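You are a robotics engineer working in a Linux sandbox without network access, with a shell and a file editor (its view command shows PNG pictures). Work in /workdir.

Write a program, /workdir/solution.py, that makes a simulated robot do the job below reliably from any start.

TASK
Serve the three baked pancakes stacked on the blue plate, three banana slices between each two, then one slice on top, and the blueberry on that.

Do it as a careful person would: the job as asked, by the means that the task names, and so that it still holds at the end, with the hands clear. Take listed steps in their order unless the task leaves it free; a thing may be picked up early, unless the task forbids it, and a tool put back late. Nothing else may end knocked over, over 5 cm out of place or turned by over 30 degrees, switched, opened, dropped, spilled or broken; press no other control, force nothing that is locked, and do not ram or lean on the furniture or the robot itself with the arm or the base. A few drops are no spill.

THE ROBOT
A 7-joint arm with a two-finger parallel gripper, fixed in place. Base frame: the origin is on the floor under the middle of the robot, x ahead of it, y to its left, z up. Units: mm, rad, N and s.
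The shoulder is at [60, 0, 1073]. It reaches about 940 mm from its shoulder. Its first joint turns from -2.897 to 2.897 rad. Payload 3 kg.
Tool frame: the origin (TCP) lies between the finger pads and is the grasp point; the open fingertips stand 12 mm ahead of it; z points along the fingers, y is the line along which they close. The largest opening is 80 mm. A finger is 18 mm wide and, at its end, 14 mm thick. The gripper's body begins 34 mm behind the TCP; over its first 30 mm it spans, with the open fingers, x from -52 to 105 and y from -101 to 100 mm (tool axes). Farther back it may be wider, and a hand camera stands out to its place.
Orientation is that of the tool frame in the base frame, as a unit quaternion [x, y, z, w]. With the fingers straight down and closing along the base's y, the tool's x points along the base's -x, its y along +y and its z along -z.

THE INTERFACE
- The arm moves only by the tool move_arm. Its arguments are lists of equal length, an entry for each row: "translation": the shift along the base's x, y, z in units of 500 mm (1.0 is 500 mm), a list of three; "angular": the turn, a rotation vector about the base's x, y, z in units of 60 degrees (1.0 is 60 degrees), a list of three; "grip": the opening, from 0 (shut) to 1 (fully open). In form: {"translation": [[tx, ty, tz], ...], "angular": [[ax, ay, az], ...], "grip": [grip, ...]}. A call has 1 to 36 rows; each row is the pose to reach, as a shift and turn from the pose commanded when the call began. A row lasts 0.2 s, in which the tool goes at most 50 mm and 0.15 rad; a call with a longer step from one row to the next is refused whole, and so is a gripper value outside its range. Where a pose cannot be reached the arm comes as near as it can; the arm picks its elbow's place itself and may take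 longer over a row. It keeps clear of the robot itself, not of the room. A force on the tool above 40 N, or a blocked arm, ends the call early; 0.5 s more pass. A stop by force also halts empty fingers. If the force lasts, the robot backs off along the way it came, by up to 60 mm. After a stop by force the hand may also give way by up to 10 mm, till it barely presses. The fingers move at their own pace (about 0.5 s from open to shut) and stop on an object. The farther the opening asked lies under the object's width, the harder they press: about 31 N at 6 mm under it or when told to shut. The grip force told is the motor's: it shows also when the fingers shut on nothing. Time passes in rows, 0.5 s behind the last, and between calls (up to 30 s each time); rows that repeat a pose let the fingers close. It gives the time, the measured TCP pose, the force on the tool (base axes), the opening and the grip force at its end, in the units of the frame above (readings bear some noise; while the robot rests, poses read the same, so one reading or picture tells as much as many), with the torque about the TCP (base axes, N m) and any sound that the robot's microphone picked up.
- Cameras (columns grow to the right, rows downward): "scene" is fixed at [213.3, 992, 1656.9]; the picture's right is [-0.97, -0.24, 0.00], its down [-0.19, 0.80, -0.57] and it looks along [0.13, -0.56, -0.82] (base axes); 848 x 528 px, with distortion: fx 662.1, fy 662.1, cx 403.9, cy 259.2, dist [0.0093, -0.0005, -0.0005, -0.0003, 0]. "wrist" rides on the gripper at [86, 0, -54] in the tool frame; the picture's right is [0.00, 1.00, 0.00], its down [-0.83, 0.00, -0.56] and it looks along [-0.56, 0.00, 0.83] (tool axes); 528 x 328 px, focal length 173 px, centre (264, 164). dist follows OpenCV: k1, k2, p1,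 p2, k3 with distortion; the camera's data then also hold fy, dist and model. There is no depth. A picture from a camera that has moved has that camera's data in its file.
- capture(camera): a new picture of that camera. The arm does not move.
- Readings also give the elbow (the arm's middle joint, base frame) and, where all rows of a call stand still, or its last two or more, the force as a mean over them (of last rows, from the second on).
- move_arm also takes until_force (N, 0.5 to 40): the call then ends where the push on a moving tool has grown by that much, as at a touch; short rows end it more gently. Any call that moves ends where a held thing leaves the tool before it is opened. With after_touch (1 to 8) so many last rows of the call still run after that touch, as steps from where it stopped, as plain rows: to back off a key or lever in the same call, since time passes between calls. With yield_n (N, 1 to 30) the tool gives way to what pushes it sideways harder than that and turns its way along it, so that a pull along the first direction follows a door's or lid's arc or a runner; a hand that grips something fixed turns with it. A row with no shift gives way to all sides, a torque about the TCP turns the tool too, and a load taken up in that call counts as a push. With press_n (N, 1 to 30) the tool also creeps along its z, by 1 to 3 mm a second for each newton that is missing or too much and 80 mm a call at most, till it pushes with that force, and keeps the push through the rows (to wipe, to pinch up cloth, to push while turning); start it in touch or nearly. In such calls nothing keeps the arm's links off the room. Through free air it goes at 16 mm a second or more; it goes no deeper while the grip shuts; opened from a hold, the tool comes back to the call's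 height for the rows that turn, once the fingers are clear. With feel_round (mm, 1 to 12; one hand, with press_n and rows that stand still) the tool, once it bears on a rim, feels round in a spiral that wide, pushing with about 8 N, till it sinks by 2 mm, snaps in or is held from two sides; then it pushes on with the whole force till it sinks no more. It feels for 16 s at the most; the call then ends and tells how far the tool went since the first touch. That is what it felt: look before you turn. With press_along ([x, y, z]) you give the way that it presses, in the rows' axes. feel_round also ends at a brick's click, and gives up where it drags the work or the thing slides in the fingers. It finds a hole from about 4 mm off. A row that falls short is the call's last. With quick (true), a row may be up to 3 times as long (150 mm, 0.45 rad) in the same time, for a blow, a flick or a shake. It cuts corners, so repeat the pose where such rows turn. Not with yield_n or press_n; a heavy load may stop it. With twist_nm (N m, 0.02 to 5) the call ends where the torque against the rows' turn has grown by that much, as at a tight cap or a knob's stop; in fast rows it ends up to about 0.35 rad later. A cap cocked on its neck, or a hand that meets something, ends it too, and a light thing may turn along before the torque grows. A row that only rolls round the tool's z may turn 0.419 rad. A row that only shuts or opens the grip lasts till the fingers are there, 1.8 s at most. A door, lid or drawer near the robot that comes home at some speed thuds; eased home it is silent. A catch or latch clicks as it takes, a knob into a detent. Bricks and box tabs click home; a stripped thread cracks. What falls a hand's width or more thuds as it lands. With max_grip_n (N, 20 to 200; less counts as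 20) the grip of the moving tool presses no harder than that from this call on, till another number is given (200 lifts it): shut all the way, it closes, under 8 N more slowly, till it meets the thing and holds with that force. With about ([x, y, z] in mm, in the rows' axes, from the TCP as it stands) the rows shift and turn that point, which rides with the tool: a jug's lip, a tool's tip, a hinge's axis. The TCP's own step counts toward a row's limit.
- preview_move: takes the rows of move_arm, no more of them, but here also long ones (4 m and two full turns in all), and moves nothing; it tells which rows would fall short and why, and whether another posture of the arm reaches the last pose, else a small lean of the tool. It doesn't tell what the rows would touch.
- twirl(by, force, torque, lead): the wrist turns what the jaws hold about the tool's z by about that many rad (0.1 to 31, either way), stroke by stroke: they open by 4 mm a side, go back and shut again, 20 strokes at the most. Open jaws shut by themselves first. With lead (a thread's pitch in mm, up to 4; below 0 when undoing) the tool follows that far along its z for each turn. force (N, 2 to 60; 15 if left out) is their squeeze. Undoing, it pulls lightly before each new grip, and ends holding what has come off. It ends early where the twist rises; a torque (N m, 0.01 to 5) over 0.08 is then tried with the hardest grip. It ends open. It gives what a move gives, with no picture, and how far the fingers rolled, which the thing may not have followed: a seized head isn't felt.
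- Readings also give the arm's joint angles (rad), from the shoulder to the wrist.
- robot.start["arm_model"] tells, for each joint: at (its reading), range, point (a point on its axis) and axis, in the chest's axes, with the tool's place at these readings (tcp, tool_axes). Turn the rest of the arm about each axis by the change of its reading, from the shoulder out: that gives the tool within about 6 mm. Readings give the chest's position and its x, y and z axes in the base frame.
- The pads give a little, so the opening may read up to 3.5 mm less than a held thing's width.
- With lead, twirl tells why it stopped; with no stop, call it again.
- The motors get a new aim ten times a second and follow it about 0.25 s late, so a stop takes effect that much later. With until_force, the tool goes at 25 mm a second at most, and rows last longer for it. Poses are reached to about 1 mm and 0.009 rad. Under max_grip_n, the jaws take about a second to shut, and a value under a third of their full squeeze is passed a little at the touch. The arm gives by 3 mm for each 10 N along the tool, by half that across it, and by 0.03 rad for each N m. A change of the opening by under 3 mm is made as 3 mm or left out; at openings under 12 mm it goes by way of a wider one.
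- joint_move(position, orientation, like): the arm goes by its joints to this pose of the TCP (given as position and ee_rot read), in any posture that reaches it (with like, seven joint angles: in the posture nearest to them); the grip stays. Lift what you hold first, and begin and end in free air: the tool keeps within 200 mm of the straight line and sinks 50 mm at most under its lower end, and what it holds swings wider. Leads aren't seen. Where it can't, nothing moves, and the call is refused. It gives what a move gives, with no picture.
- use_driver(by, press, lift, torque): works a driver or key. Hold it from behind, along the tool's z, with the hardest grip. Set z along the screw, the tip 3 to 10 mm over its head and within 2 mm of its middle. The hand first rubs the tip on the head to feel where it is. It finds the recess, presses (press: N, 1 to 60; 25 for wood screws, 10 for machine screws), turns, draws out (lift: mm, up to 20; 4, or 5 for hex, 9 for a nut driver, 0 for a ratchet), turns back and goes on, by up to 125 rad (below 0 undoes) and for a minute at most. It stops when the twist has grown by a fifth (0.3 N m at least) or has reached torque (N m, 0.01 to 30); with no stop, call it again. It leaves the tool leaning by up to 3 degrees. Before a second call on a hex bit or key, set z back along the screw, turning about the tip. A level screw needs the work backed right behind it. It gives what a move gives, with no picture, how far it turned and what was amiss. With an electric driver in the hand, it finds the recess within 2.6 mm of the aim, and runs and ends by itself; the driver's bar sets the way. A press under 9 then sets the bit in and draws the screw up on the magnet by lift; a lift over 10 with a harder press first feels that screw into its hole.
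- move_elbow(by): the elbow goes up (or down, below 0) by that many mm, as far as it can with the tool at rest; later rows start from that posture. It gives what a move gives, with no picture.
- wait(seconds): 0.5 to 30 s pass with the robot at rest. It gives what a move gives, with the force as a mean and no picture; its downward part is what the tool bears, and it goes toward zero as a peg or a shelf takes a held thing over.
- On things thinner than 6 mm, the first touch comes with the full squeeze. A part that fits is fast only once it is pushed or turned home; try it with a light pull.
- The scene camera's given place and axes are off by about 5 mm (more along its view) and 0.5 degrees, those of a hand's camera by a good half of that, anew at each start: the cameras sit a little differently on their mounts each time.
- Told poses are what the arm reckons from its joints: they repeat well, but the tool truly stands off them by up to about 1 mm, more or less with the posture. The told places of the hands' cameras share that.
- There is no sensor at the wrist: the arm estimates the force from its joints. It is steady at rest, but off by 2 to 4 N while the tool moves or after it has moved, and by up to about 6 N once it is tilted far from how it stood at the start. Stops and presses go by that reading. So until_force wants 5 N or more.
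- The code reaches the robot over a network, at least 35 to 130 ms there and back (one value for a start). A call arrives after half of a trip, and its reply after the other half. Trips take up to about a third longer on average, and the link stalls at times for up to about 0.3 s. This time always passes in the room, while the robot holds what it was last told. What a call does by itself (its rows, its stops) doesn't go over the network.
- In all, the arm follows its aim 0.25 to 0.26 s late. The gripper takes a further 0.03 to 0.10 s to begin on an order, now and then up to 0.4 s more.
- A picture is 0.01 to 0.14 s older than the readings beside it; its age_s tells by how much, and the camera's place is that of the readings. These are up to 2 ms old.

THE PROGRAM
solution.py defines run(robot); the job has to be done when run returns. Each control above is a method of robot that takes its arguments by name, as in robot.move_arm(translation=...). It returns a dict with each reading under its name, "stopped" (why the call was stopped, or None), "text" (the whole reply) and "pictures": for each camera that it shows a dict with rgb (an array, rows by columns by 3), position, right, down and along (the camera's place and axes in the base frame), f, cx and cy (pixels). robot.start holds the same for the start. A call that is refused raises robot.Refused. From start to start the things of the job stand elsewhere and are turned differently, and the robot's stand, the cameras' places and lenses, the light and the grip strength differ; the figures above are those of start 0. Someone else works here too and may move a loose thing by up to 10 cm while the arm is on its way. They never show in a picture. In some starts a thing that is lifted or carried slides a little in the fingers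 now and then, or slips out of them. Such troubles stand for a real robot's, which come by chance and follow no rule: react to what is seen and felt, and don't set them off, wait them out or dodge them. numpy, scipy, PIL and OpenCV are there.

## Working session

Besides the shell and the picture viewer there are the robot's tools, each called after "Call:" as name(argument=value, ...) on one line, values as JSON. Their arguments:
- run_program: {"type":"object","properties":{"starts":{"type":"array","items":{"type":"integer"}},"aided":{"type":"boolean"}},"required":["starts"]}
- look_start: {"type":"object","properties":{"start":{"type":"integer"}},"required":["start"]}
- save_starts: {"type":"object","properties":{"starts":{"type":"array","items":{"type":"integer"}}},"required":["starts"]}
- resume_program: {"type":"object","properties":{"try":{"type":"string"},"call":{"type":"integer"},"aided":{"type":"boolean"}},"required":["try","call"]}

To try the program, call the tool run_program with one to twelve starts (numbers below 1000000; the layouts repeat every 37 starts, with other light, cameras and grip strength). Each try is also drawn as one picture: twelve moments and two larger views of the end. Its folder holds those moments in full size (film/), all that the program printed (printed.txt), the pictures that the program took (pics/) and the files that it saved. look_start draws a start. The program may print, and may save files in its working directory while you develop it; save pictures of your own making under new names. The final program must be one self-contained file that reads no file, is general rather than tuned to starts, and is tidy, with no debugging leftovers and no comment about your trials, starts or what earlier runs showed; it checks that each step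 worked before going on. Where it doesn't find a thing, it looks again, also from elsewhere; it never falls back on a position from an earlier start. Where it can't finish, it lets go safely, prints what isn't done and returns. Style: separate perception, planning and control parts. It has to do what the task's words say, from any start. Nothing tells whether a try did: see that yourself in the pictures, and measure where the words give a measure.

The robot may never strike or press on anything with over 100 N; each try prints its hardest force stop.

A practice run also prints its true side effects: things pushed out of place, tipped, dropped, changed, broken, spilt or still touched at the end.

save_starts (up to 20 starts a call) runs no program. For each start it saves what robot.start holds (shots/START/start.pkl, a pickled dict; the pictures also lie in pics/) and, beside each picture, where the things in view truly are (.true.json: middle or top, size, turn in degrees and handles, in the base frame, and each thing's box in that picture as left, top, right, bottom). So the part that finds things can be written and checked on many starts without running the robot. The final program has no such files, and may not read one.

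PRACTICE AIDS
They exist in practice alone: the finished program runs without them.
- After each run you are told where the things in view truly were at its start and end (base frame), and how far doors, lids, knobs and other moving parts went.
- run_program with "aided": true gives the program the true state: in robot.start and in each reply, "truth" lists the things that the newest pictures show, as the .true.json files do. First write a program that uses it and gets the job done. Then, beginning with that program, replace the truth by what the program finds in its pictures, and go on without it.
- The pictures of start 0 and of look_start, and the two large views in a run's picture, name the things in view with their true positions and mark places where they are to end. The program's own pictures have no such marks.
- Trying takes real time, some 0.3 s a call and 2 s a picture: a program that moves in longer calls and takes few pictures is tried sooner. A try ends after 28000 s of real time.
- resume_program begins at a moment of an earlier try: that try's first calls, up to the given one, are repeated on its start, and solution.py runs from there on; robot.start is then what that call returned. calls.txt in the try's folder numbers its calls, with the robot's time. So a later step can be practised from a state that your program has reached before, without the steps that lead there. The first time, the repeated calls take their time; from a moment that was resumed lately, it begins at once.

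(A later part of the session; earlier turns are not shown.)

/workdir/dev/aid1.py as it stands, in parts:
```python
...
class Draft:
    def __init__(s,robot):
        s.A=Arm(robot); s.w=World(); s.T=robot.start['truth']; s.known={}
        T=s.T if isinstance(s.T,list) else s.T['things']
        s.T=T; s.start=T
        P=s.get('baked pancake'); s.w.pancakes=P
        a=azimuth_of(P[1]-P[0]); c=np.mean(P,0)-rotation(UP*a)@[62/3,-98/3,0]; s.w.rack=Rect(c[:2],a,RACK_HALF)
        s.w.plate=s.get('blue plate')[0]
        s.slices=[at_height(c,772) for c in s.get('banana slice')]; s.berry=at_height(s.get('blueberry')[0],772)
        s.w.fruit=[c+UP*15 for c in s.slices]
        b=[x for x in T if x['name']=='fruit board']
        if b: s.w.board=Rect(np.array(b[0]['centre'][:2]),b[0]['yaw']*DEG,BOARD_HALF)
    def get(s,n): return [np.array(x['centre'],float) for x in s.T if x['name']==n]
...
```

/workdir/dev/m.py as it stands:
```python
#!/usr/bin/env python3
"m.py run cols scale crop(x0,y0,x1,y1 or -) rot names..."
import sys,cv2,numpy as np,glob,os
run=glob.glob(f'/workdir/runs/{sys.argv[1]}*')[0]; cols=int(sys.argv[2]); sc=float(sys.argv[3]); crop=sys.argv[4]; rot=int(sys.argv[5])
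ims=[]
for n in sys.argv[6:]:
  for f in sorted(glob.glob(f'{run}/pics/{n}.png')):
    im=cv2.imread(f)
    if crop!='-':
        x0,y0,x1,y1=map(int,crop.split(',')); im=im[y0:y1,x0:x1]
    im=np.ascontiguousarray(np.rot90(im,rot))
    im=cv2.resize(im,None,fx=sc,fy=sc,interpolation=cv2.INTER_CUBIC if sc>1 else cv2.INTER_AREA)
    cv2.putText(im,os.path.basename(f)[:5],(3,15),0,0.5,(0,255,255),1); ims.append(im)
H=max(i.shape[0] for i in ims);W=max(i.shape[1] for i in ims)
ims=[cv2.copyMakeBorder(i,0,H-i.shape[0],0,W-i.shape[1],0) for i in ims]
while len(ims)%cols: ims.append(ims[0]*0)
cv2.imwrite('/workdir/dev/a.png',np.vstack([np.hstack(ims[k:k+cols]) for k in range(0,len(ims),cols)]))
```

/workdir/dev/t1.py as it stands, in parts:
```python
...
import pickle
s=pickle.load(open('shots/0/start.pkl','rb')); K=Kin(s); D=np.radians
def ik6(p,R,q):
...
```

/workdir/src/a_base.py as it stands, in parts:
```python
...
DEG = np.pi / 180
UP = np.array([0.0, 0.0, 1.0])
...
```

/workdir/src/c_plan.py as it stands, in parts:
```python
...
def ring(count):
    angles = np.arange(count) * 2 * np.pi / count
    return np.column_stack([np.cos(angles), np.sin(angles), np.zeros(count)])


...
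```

View /workdir/runs/029_start9/film.png

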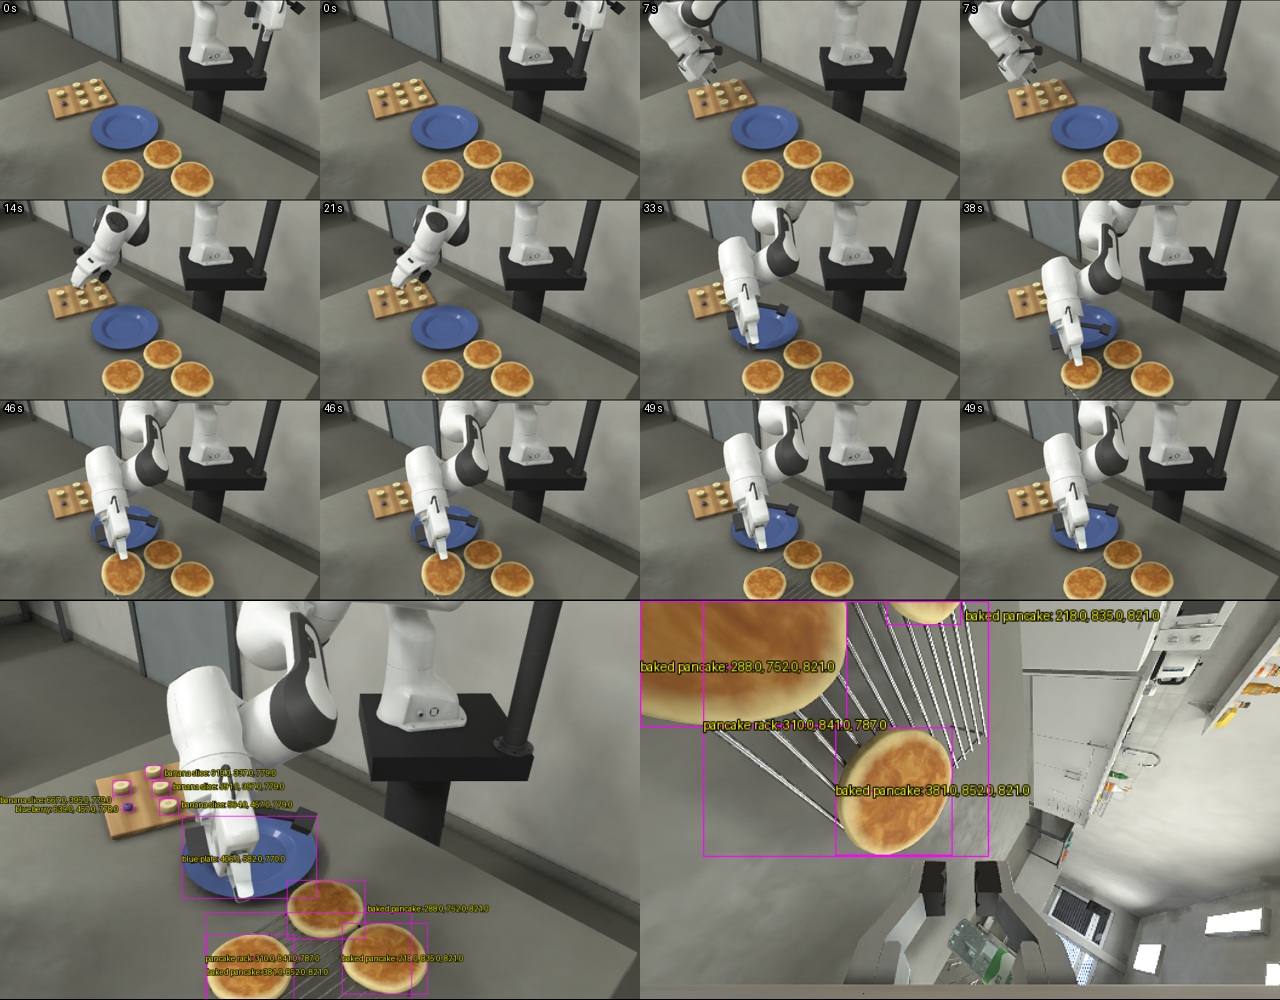

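```bash
cd /workdir; python dev/m.py 029_start9 2 1.4 - 0 026_wrist 029_wrist 033_wrist 036_wrist; cat runs/029_start9/calls.txt | tail -12 | cut -c1-400
```

```text
21 36.0 s move_arm
22 36.0 s capture
23 38.4 s move_arm
24 38.5 s capture
25 40.3 s move_arm
26 45.8 s move_arm
27 46.0 s capture
28 46.8 s move_arm
29 48.4 s move_arm
30 48.5 s capture
31 48.6 s capture
32 48.7 s capture
```

View /workdir/dev/a.png

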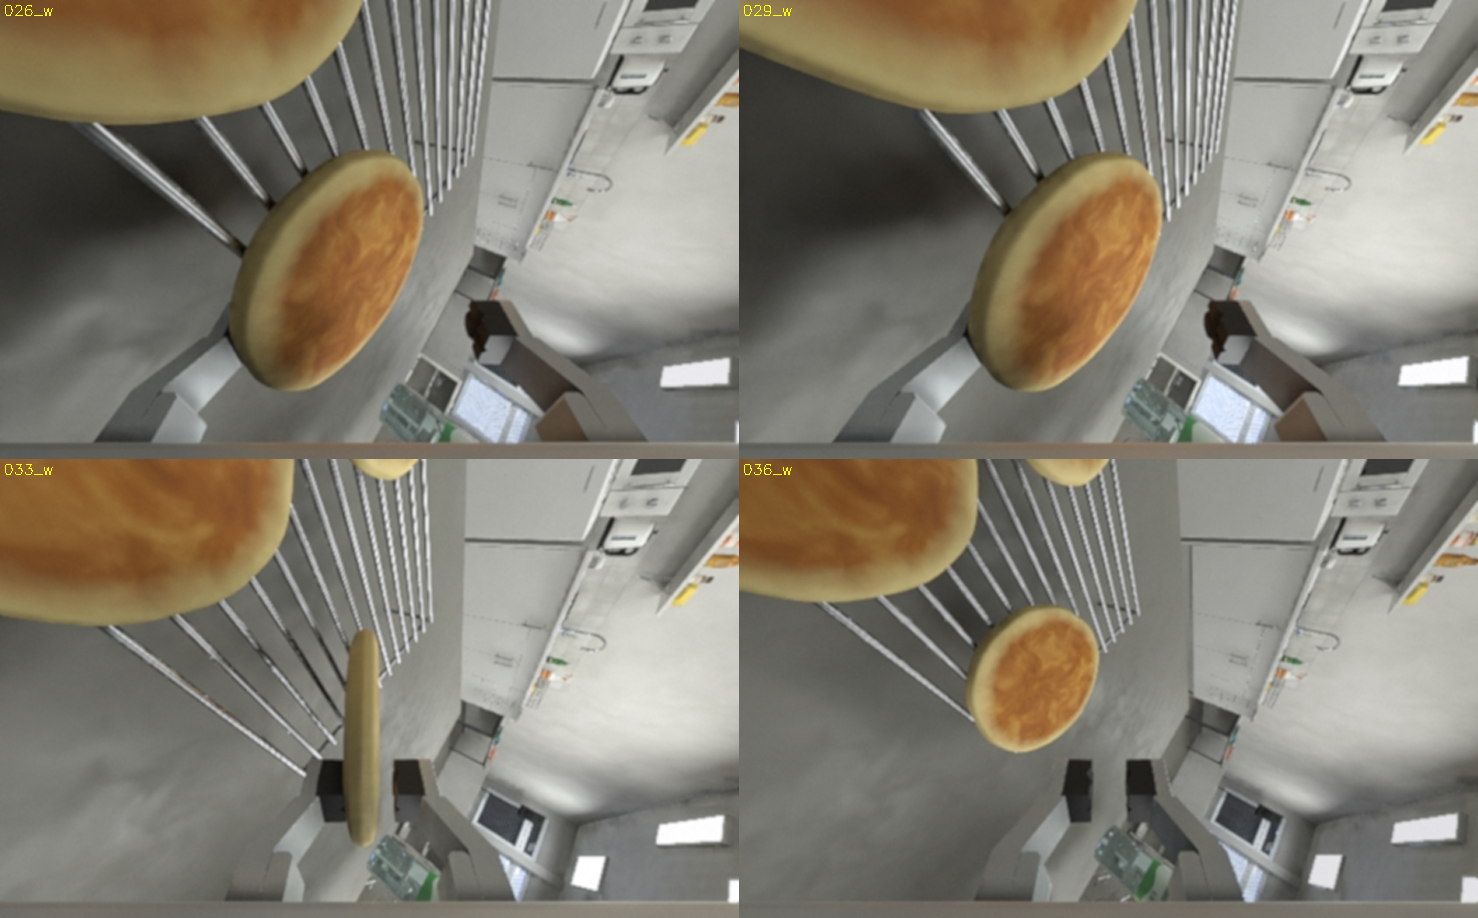

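```bash
cd /workdir; cat dev/x1.py; cat dev/t2.py; cat > dev/lib2.py <<'E'
import pickle,glob,json,os,sys,numpy as np
np.set_printoptions(precision=1,suppress=True,linewidth=170)
def src(*names):
    return ''.join(open('/workdir/src/'+n).read() for n in names)
E
python - <<'E'
import sys; sys.path.insert(0,'/workdir/dev')
from lib2 import *
exec(src('a_base.py','c_plan.py'))
for run in sorted(glob.glob('runs/02[789]*')):
    L=pickle.load(open(run+'/log.pkl','rb'))
    for l in L:
        if l['tag'] in('under','drawn','tipped','held','above'):
            p,R,w=l['pose']; P=[t for t in l['truth'] if t['name']=='baked pancake']
            if not P: continue
            t=min(P,key=lambda t:np.linalg.norm(t['centre']-p)); c=R.T@(t['centre']-p)
            if l['tag'] in('tipped','held'): print(run[5:],l['tag'],'pitch %.0f'%(np.arcsin(-R[2,2])/DEG),c,t.get('tilt'),w,end=' | ' if l['tag']=='tipped' else '\n')
E
```

```text
np.set_printoptions(precision=1,suppress=True,linewidth=170)
def truth(robot,name):
    T=robot.capture(camera='wrist')['truth']; T=T if isinstance(T,list) else T['things']
    return [x for x in T if x['name']==name]
def show(A,tag,m,az):
    p=A.measured(); x=min(truth(A.robot,'baked pancake'),key=lambda x:np.linalg.norm(np.array(x['centre'])-p.p-p.R[:,2]*40)); c=np.array(x['centre'])
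    print('%-8s'%tag,'moved',rotation(-UP*az)@(c-m),'tilt',x['tilt'],'tool',p.R.T@(c-p.p),'w',p.opening,'gf',A.reading['gripper_force'])
    return c
def setup(robot):
    A=Arm(robot); A.reading=robot.wait(seconds=0.5) if 'position' not in robot.start else robot.start
    return A
import sys,json,time,pickle
for f in ('a_base','c_plan'): exec(open(f'/workdir/src/{f}.py').read())
def world_of(T):
    g=lambda n:[x for x in T if x['name']==n]
    w=World(); w.plate=np.array(g('blue plate')[0]['centre'],float)
    P=g('baked pancake'); w.pancakes=[np.array(x['centre'],float) for x in P]
    a=azimuth_of(w.pancakes[1]-w.pancakes[0]); c=np.mean(w.pancakes,0)-rotation(UP*a)@[62/3,-98/3,0]
    w.rack=Rect(c[:2],a,RACK_HALF); w.fruit=[at_height(x['centre'],787) for x in g('banana slice')]
    return w
if __name__=='__main__':
  for s in ([int(a) for a in sys.argv[1:]] or range(27)):
    T=json.load(open(f'/workdir/shots/{s}/pics/000_scene.true.json'))['things']
    if sum(x['name']=='baked pancake' for x in T)<3: T=json.load(open(f'/workdir/shots/{s}/pics/000_wrist.true.json'))['things']
    try: w=world_of(T)
    except Exception as e: print(s,'skip'); continue
    P=list(w.pancakes); out=[]; t=time.time()
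    def show(G,m):
        if not G: return '%-32s'%'none'
        g=G[0]; e=ease(scoop(m,g)[2][-1]); return 'p%2.0f D%+3.0f a%2.0f/%+3.0f g%3.1f e%.2f c%4.1f'%(g.pitch/DEG,(g.azimuth-bearing(m))/DEG,g.ahead,g.aside,finger_gap(m,g,w.rack),e,g.cost)
    for i in range(3): out.append(show(grips(P[i],w),P[i]))
    G=grips(P[2],w)
    if G:
        L=layings(expected_hold(G[0]),at_height(w.plate,766),766,replace(w,pancakes=P[:2]))
        out.append('lay %d'%len(L)+(' D%3.0f p%2.0f-%2.0f'%(wrap(L[0][0]-bearing(w.plate))/DEG,np.arcsin(-L[0][1].touch.R[2,2])/DEG,np.arcsin(-L[0][1].lowering[-1].R[2,2])/DEG) if L else ''))
    print('%2d'%s,' | '.join(out),'%.1fs'%(time.time()-t))
027_start0 tipped pitch 38 [-1.6 -3.3 37.8] 39 18.6 | 027_start0 held pitch 38 [-2.3 -2.4 39.8] 42 12.7
027_start0 tipped pitch 24 [-5.2  3.8 36.3] 26 18.4 | 027_start0 held pitch 24 [-5.1  3.9 37.5] 30 13.5
027_start0 tipped pitch 24 [-3.2  3.2 37.8] 25 18.4 | 027_start0 held pitch 24 [-3.2  3.  38.2] 30 13.5
028_start12 tipped pitch 35 [ 9.2 -3.9 38.3] 38 18.6 | 028_start12 held pitch 35 [ 9.4 -3.  42.1] 40 12.8
028_start12 tipped pitch 21 [-35.2   7.   26. ] 21 17.7 | 028_start12 held pitch 21 [-36.    2.9  29.2] 23 12.2
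028_start12 tipped pitch 21 [-35.4   7.2  24.6] 21 18.6 | 028_start12 held pitch 21 [-34.1   5.3  29.1] 26 12.8
029_start11 tipped pitch 23 [ 9.2 -3.5 37.1] 25 18.4 | 029_start11 held pitch 23 [ 8.7 -3.1 37.9] 29 13.5
029_start11 tipped pitch 21 [-10.4   4.1  35.7] 23 18.4 | 029_start11 held pitch 21 [-10.4   3.   36.4] 27 13.5
029_start11 tipped pitch 21 [-5.7  3.2 35. ] 24 17.6 | 029_start11 held pitch 21 [-5.6  2.5 36.3] 25 12.7
029_start17 tipped pitch 29 [-6.7 -4.  35. ] 31 18.5 | 029_start17 held pitch 29 [-6.8 -2.  35.6] 32 12.5
029_start17 tipped pitch 33 [ 0.1 -3.8 35.8] 35 18.2 | 029_start17 held pitch 33 [ 0.2 -4.2 36.8] 39 13.5
029_start17 tipped pitch 33 [ 0.3  3.9 35.5] 35 18.5 | 029_start17 held pitch 33 [ 0.5  1.9 36.8] 36 12.5
029_start26 tipped pitch 39 [ 6.5 -4.4 35.9] 42 18.6 | 029_start26 held pitch 39 [ 3.6 -3.  38.6] 43 12.7
029_start26 tipped pitch 29 [-1.   3.7 35.6] 32 18.6 | 029_start26 held pitch 29 [-0.4  1.7 35.8] 33 12.7
029_start26 tipped pitch 21 [-6.1  3.2 34.2] 24 17.8 | 029_start26 held pitch 21 [-6.3  2.2 35.5] 25 13.0
029_start9 tipped pitch 39 [-5.2 -3.1 40.6] 39 18.4 | 029_start9 held pitch 39 [ -6.2 -43.9  89.2] 0 13.3
```

```bash
cd /workdir; cat >> dev/lib2.py <<'E'
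import cv2
def load_run(run):
    "list of (log entry, picture dict)"
    run=glob.glob(f'/workdir/runs/{run}')[0] if not run.startswith('/') else run
    L=pickle.load(open(run+'/log.pkl','rb')); F=sorted(glob.glob(run+'/pics/*.png'))[2:]
    out=[]
    for l,f in zip(L,F):
        d=json.load(open(f[:-4]+'.json')); d['rgb']=cv2.imread(f)[:,:,::-1].copy(); d['file']=f
        assert l['cam'] in f
        out.append((l,d))
    return out
def sheet(ims,cols,name='a'):
    H=max(i.shape[0] for i in ims);W=max(i.shape[1] for i in ims)
    ims=[cv2.copyMakeBorder(np.ascontiguousarray(i),0,H-i.shape[0],0,W-i.shape[1],0) for i in ims]
    while len(ims)%cols: ims.append(ims[0]*0)
    cv2.imwrite(f'/workdir/dev/{name}.png',np.vstack([np.hstack(ims[k:k+cols]) for k in range(0,len(ims),cols)])[:,:,::-1])
E
python - <<'E'
import sys; sys.path.insert(0,'/workdir/dev')
from lib2 import *
for s in range(0,27,2):
    d=pickle.load(open(f'shots/{s}/start.pkl','rb'))
    print(s,d['chest position'],[(c,p['rgb'].shape,round(p['f']),round(p['cx']),round(p['cy']),p.get('model'),np.round(p.get('dist',[0]),3).tolist()[:2]) for c,p in d['pictures'].items()])
print(d['pictures']['wrist'].keys(),d['pictures']['scene'].keys())
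D=load_run('029_start11'); print(D[1][1].keys()); print([l['tag'] for l,_ in D][:34])
ims=[]
for r in ('027_start0','028_start12','029_start11','029_start17','029_start26'):
    D=load_run(r)
    for tag,k in (('overview',0),('board',1),('pancake',0)):
        ims.append([d['rgb'] for l,d in D if l['tag']==tag][k])
sheet(ims,3)
E
```

```text
0 [0.1, 0.0, 1072.8] [('scene', (528, 848, 3), 662, 404, 259, 'radial', [0.009, -0.0]), ('wrist', (328, 528, 3), 173, 264, 164, None, [0])]
2 [-0.1, -0.0, 1073.0] [('scene', (528, 848, 3), 654, 404, 259, 'radial', [0.009, -0.0]), ('wrist', (328, 528, 3), 173, 264, 164, None, [0])]
4 [-0.2, -0.0, 1073.0] [('scene', (528, 848, 3), 690, 404, 259, 'radial', [0.009, -0.0]), ('wrist', (328, 528, 3), 173, 264, 164, None, [0])]
6 [-0.1, 0.1, 1073.0] [('scene', (528, 848, 3), 726, 404, 259, 'radial', [0.009, -0.0]), ('wrist', (328, 528, 3), 173, 264, 164, None, [0])]
8 [-0.0, -0.2, 1073.1] [('scene', (528, 848, 3), 479, 404, 259, 'radial', [0.009, -0.0]), ('wrist', (328, 528, 3), 173, 264, 164, None, [0])]
10 [-0.2, -0.0, 1073.0] [('scene', (528, 848, 3), 732, 404, 259, 'radial', [0.009, -0.0]), ('wrist', (328, 528, 3), 173, 264, 164, None, [0])]
12 [0.0, -0.2, 1073.3] [('scene', (528, 848, 3), 732, 404, 259, 'radial', [0.009, -0.0]), ('wrist', (328, 528, 3), 173, 264, 164, None, [0])]
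14 [0.0, -0.1, 1073.1] [('scene', (528, 848, 3), 696, 404, 259, 'radial', [0.009, -0.0]), ('wrist', (328, 528, 3), 173, 264, 164, None, [0])]
16 [0.1, 0.1, 1073.0] [('scene', (528, 848, 3), 682, 404, 259, 'radial', [0.009, -0.0]), ('wrist', (328, 528, 3), 173, 264, 164, None, [0])]
18 [0.2, 0.0, 1073.0] [('scene', (528, 848, 3), 728, 404, 259, 'radial', [0.009, -0.0]), ('wrist', (328, 528, 3), 173, 264, 164, None, [0])]
20 [-0.0, 0.0, 1073.0] [('scene', (528, 848, 3), 633, 404, 259, 'radial', [0.009, -0.0]), ('wrist', (328, 528, 3), 173, 264, 164, None, [0])]
22 [0.1, -0.1, 1073.1] [('scene', (528, 848, 3), 732, 404, 259, 'radial', [0.009, -0.0]), ('wrist', (328, 528, 3), 173, 264, 164, None, [0])]
24 [0.2, -0.0, 1073.0] [('scene', (528, 848, 3), 732, 404, 259, 'radial', [0.009, -0.0]), ('wrist', (328, 528, 3), 173, 264, 164, None, [0])]
26 [-0.1, -0.0, 1073.0] [('scene', (528, 848, 3), 565, 404, 259, 'radial', [0.009, -0.0]), ('wrist', (328, 528, 3), 173, 264, 164, None, [0])]
dict_keys(['position', 'right', 'down', 'along', 'f', 'cx', 'cy', 'age_s', 'rgb']) dict_keys(['position', 'right', 'down', 'along', 'f', 'cx', 'cy', 'fy', 'dist', 'model', 'age_s', 'rgb'])
dict_keys(['position', 'right', 'down', 'along', 'f', 'cx', 'cy', 'age_s', 'rgb', 'file'])
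['scene', 'overview', 'board', 'board', 'board', 'pancake', 'front', 'under', 'drawn', 'drawn', 'drawn', 'tipped', 'held', 'above', 'lowered', 'stack', 'over banana slice', 'at banana slice', 'held banana slice', 'held banana slice', 'put banana slice', 'over banana slice', 'at banana slice', 'held banana slice', 'held banana slice', 'put banana slice', 'over banana slice', 'at banana slice', 'held banana slice', 'held banana slice', 'put banana slice', 'layer', 'scene', 'pancake']
```

View /workdir/dev/a.png

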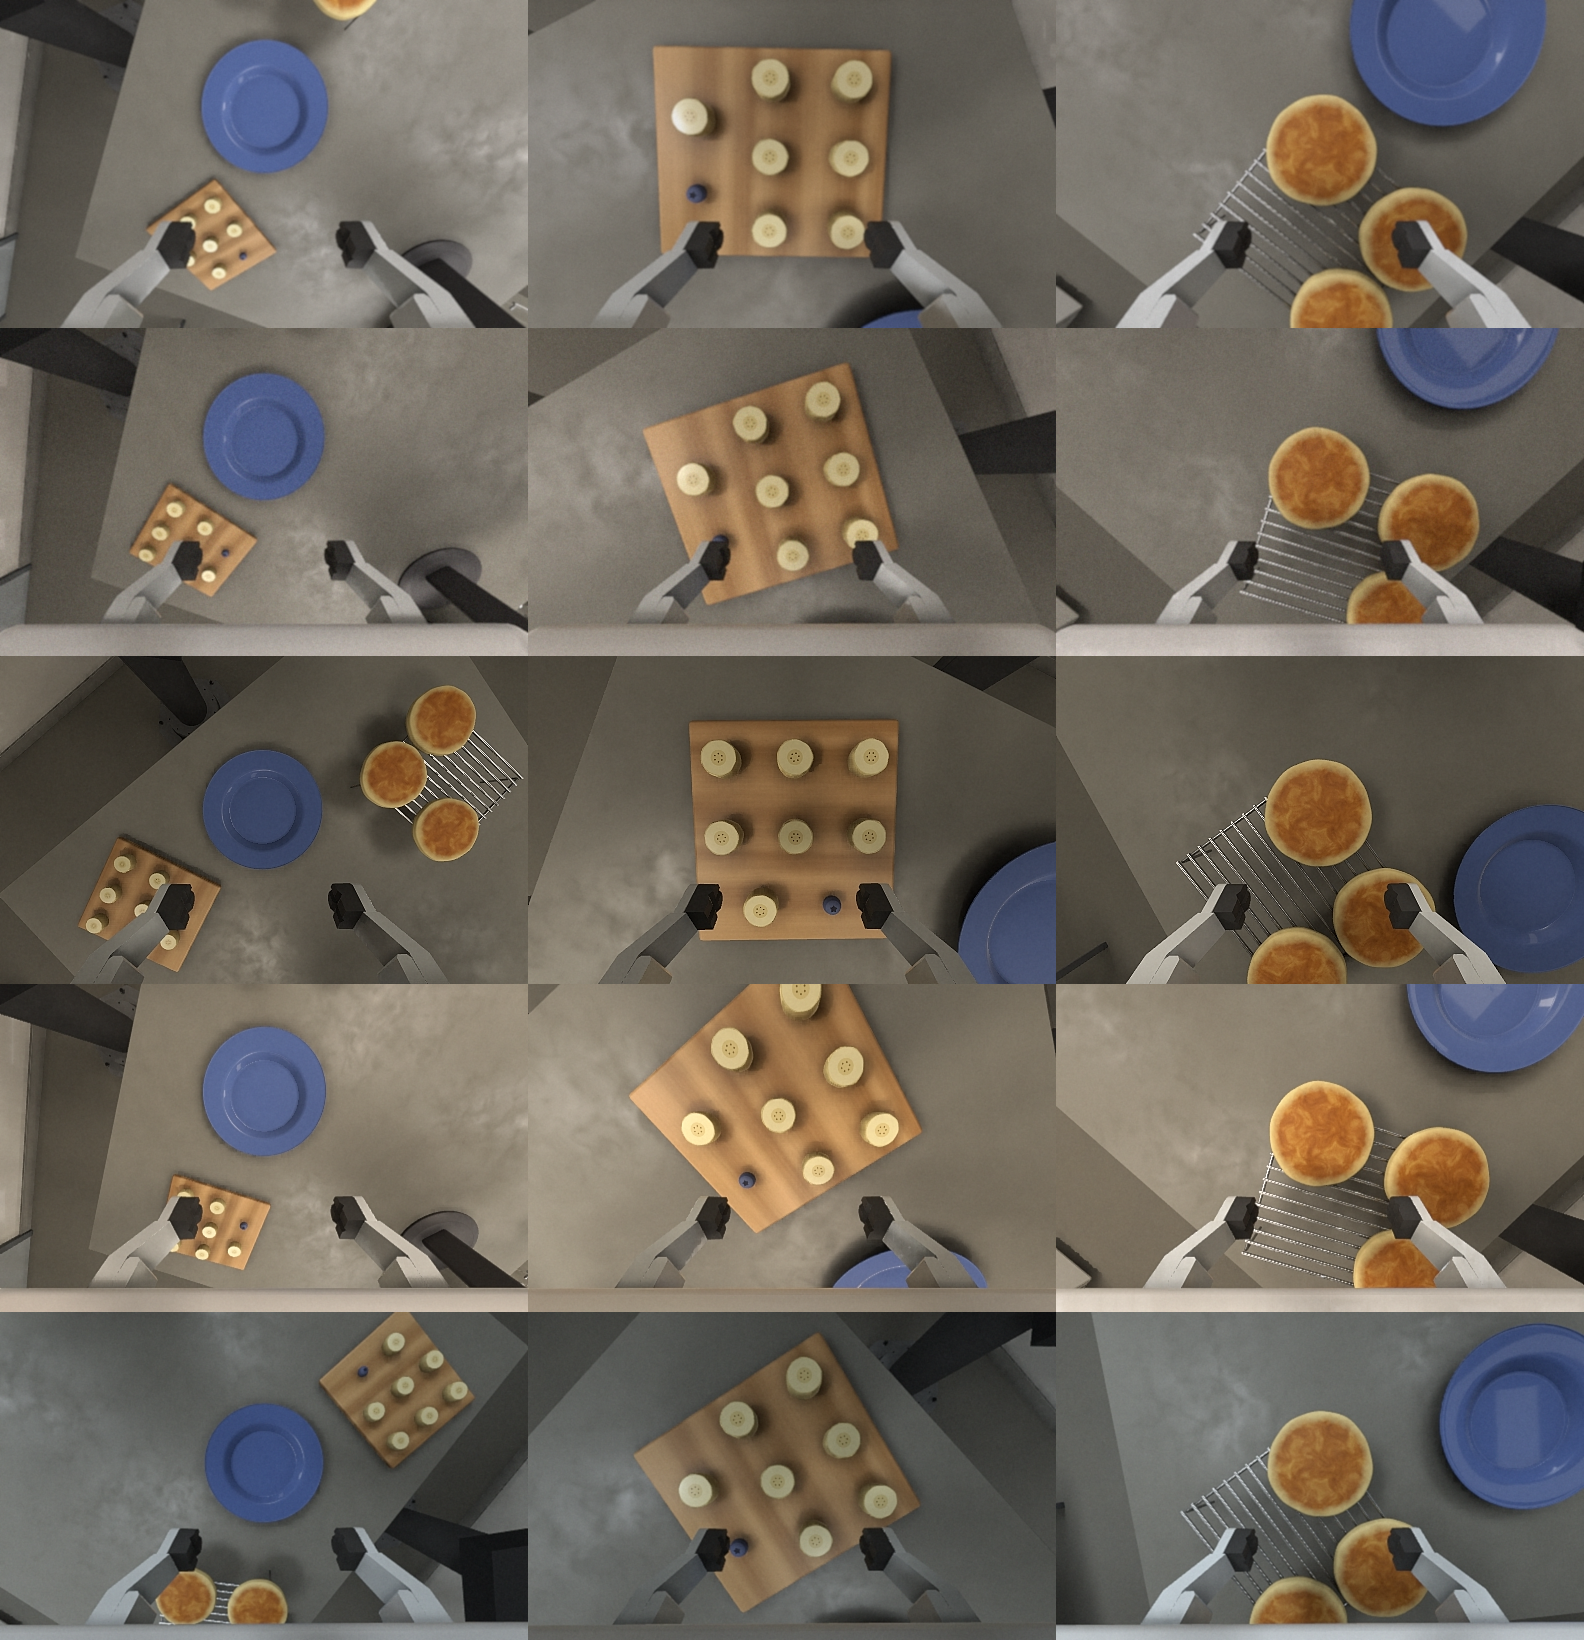

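```bash
cd /workdir; python - <<'E'
import sys; sys.path.insert(0,'/workdir/dev')
from lib2 import *
exec(src('a_base.py','c_plan.py'))
np.set_printoptions(precision=2)
d=pickle.load(open('shots/0/start.pkl','rb'))['pictures']['wrist']; print({k:v for k,v in d.items() if k!='rgb'})
print(open('runs/029_start11/pics/004_wrist.json').read()[:420].replace('\n','').replace('  ',''))
def proj(d,P):
    c=(np.atleast_2d(P)-d['position'])@np.column_stack([d['right'],d['down'],d['along']]); return c[:,:2]/c[:,2:]*d['f']+[d['cx'],d['cy']]
for r in ('027_start0','028_start12','029_start11','029_start17','029_start26'):
    D=load_run(r); first=cv2.imread(f'runs/{r}/pics/000_wrist.png')[:,:,::-1].astype(float).reshape(-1,3)+1
    g=np.median(first/first.mean(1,keepdims=True),0)
    l,d=D[1]; p,R,w=l['pose']; print(r,'grey',g,'cam',R.T@(d['position']-p),R.T@d['along'],R.T@d['right'])
    S={}
    def add(n,d,P):
        px=proj(d,P).round().astype(int); ok=(px[:,0]>0)&(px[:,0]<528)&(px[:,1]>0)&(px[:,1]<205); px=px[ok]
        c=cv2.GaussianBlur(d['rgb'],(0,0),1)[px[:,1],px[:,0]]/g; I=c.mean(1); S.setdefault(n,[]).append(np.c_[((c[:,0]+c[:,1])/2-c[:,2])/I,(c[:,0]-c[:,1])/I,I])
    for l,d in D:
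        for t in l['truth']:
            c=np.array(t['centre'])
            if l['tag'] in('board',) :
                if t['name']=='banana slice': add('slice',d,c+UP*8+ring(12)*10)
                if t['name']=='blueberry': add('berry',d,c+UP*5+ring(6)*2); add('board',d,c-UP*6+ring(12)*22)
            if l['tag']=='pancake' and t['name']=='baked pancake' and c[2]==821: add('top',d,c+UP*6+ring(24)*25); add('rim',d,c+UP*4+ring(24)*48)
            if l['tag'] in('overview','stack') and t['name']=='blue plate': add('plate',d,c+UP*8+ring(24)*95); add('table',d,c-UP*10+ring(24)*135)
    print('   ',' | '.join('%s w%.2f..%.2f r%.2f..%.2f I%d..%d'%(n,*np.percentile(np.vstack(v),[5,92],axis=0).T.ravel()) for n,v in S.items()))
E
```

```text
{'position': array([ -17.9,  433.6, 1073.3]), 'right': array([-0.,  1., -0.]), 'down': array([0.83, 0.  , 0.56]), 'along': array([ 0.56, -0.  , -0.83]), 'f': 172.8, 'cx': 264.0, 'cy': 164.0, 'age_s': 0.081}
{"position": [480.0, 440.0, 1100.6], "right": [-0.1162, 0.9932, -0.0023], "down": [0.9907, 0.116, 0.0706], "along": [0.0703, 0.0059, -0.9975], "f": 172.8, "cx": 264.0, "cy": 164.0, "age_s": 0.024}
027_start0 grey [1.05 1.01 0.94] cam [ 85.89  -0.76 -53.61] [-0.56 -0.    0.83] [0. 1. 0.]
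    plate w-0.66..-0.63 r-0.19..-0.17 I81..117 | table w-0.01..0.02 r-0.01..0.01 I79..126 | slice w0.10..0.26 r0.01..0.06 I151..201 | berry w-0.40..-0.36 r-0.09..-0.07 I71..86 | board w0.31..0.38 r0.20..0.24 I119..143 | top w0.68..0.84 r0.41..0.62 I68..111 | rim w0.30..0.50 r0.09..0.27 I95..166
028_start12 grey [1.07 1.01 0.91] cam [ 85.99  -0.51 -54.38] [-0.56  0.    0.83] [ 0.  1. -0.]
    plate w-0.68..-0.63 r-0.20..-0.17 I75..106 | table w-0.02..0.02 r-0.01..0.01 I79..116 | slice w0.13..0.26 r0.02..0.07 I144..196 | berry w-0.37..0.12 r-0.06..0.17 I62..116 | board w0.34..0.39 r0.21..0.26 I113..139 | top w0.67..0.84 r0.43..0.62 I65..102 | rim w0.01..0.41 r-0.00..0.18 I69..157
029_start11 grey [1.1  1.02 0.88] cam [ 85.59  -0.09 -54.43] [-0.56  0.    0.83] [ 0.  1. -0.]
    plate w-0.70..-0.64 r-0.20..-0.17 I63..80 | table w-0.02..0.02 r-0.02..0.01 I67..85 | slice w0.18..0.40 r0.03..0.20 I67..150 | berry w-0.39..0.05 r-0.06..0.13 I55..87 | board w0.33..0.39 r0.20..0.27 I87..112 | top w0.68..0.89 r0.42..0.65 I56..93 | rim w0.03..0.66 r0.00..0.43 I61..130
029_start17 grey [1.1  1.02 0.88] cam [ 87.    -0.44 -53.92] [-0.56 -0.    0.83] [-0.  1.  0.]
    plate w-0.66..-0.62 r-0.19..-0.17 I75..117 | table w-0.00..0.03 r-0.01..0.01 I75..127 | slice w0.14..0.19 r0.01..0.03 I167..209 | berry w-0.37..-0.29 r-0.07..-0.02 I51..102 | board w0.34..0.40 r0.20..0.26 I116..153 | top w0.66..0.83 r0.39..0.61 I81..130 | rim w0.21..0.40 r0.03..0.16 I119..193
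029_start26 grey [1.   1.02 0.97] cam [ 86.61   0.44 -54.26] [-0.56 -0.    0.83] [-0.  1.  0.]
    plate w-0.69..-0.65 r-0.20..-0.18 I72..93 | table w-0.04..0.01 r-0.02..-0.00 I70..111 | slice w0.13..0.22 r0.02..0.05 I125..177 | berry w-0.42..-0.38 r-0.08..-0.04 I45..74 | board w0.34..0.38 r0.21..0.27 I104..125 | top w0.64..0.79 r0.40..0.60 I79..111 | rim w0.23..0.38 r0.08..0.15 I112..167
```

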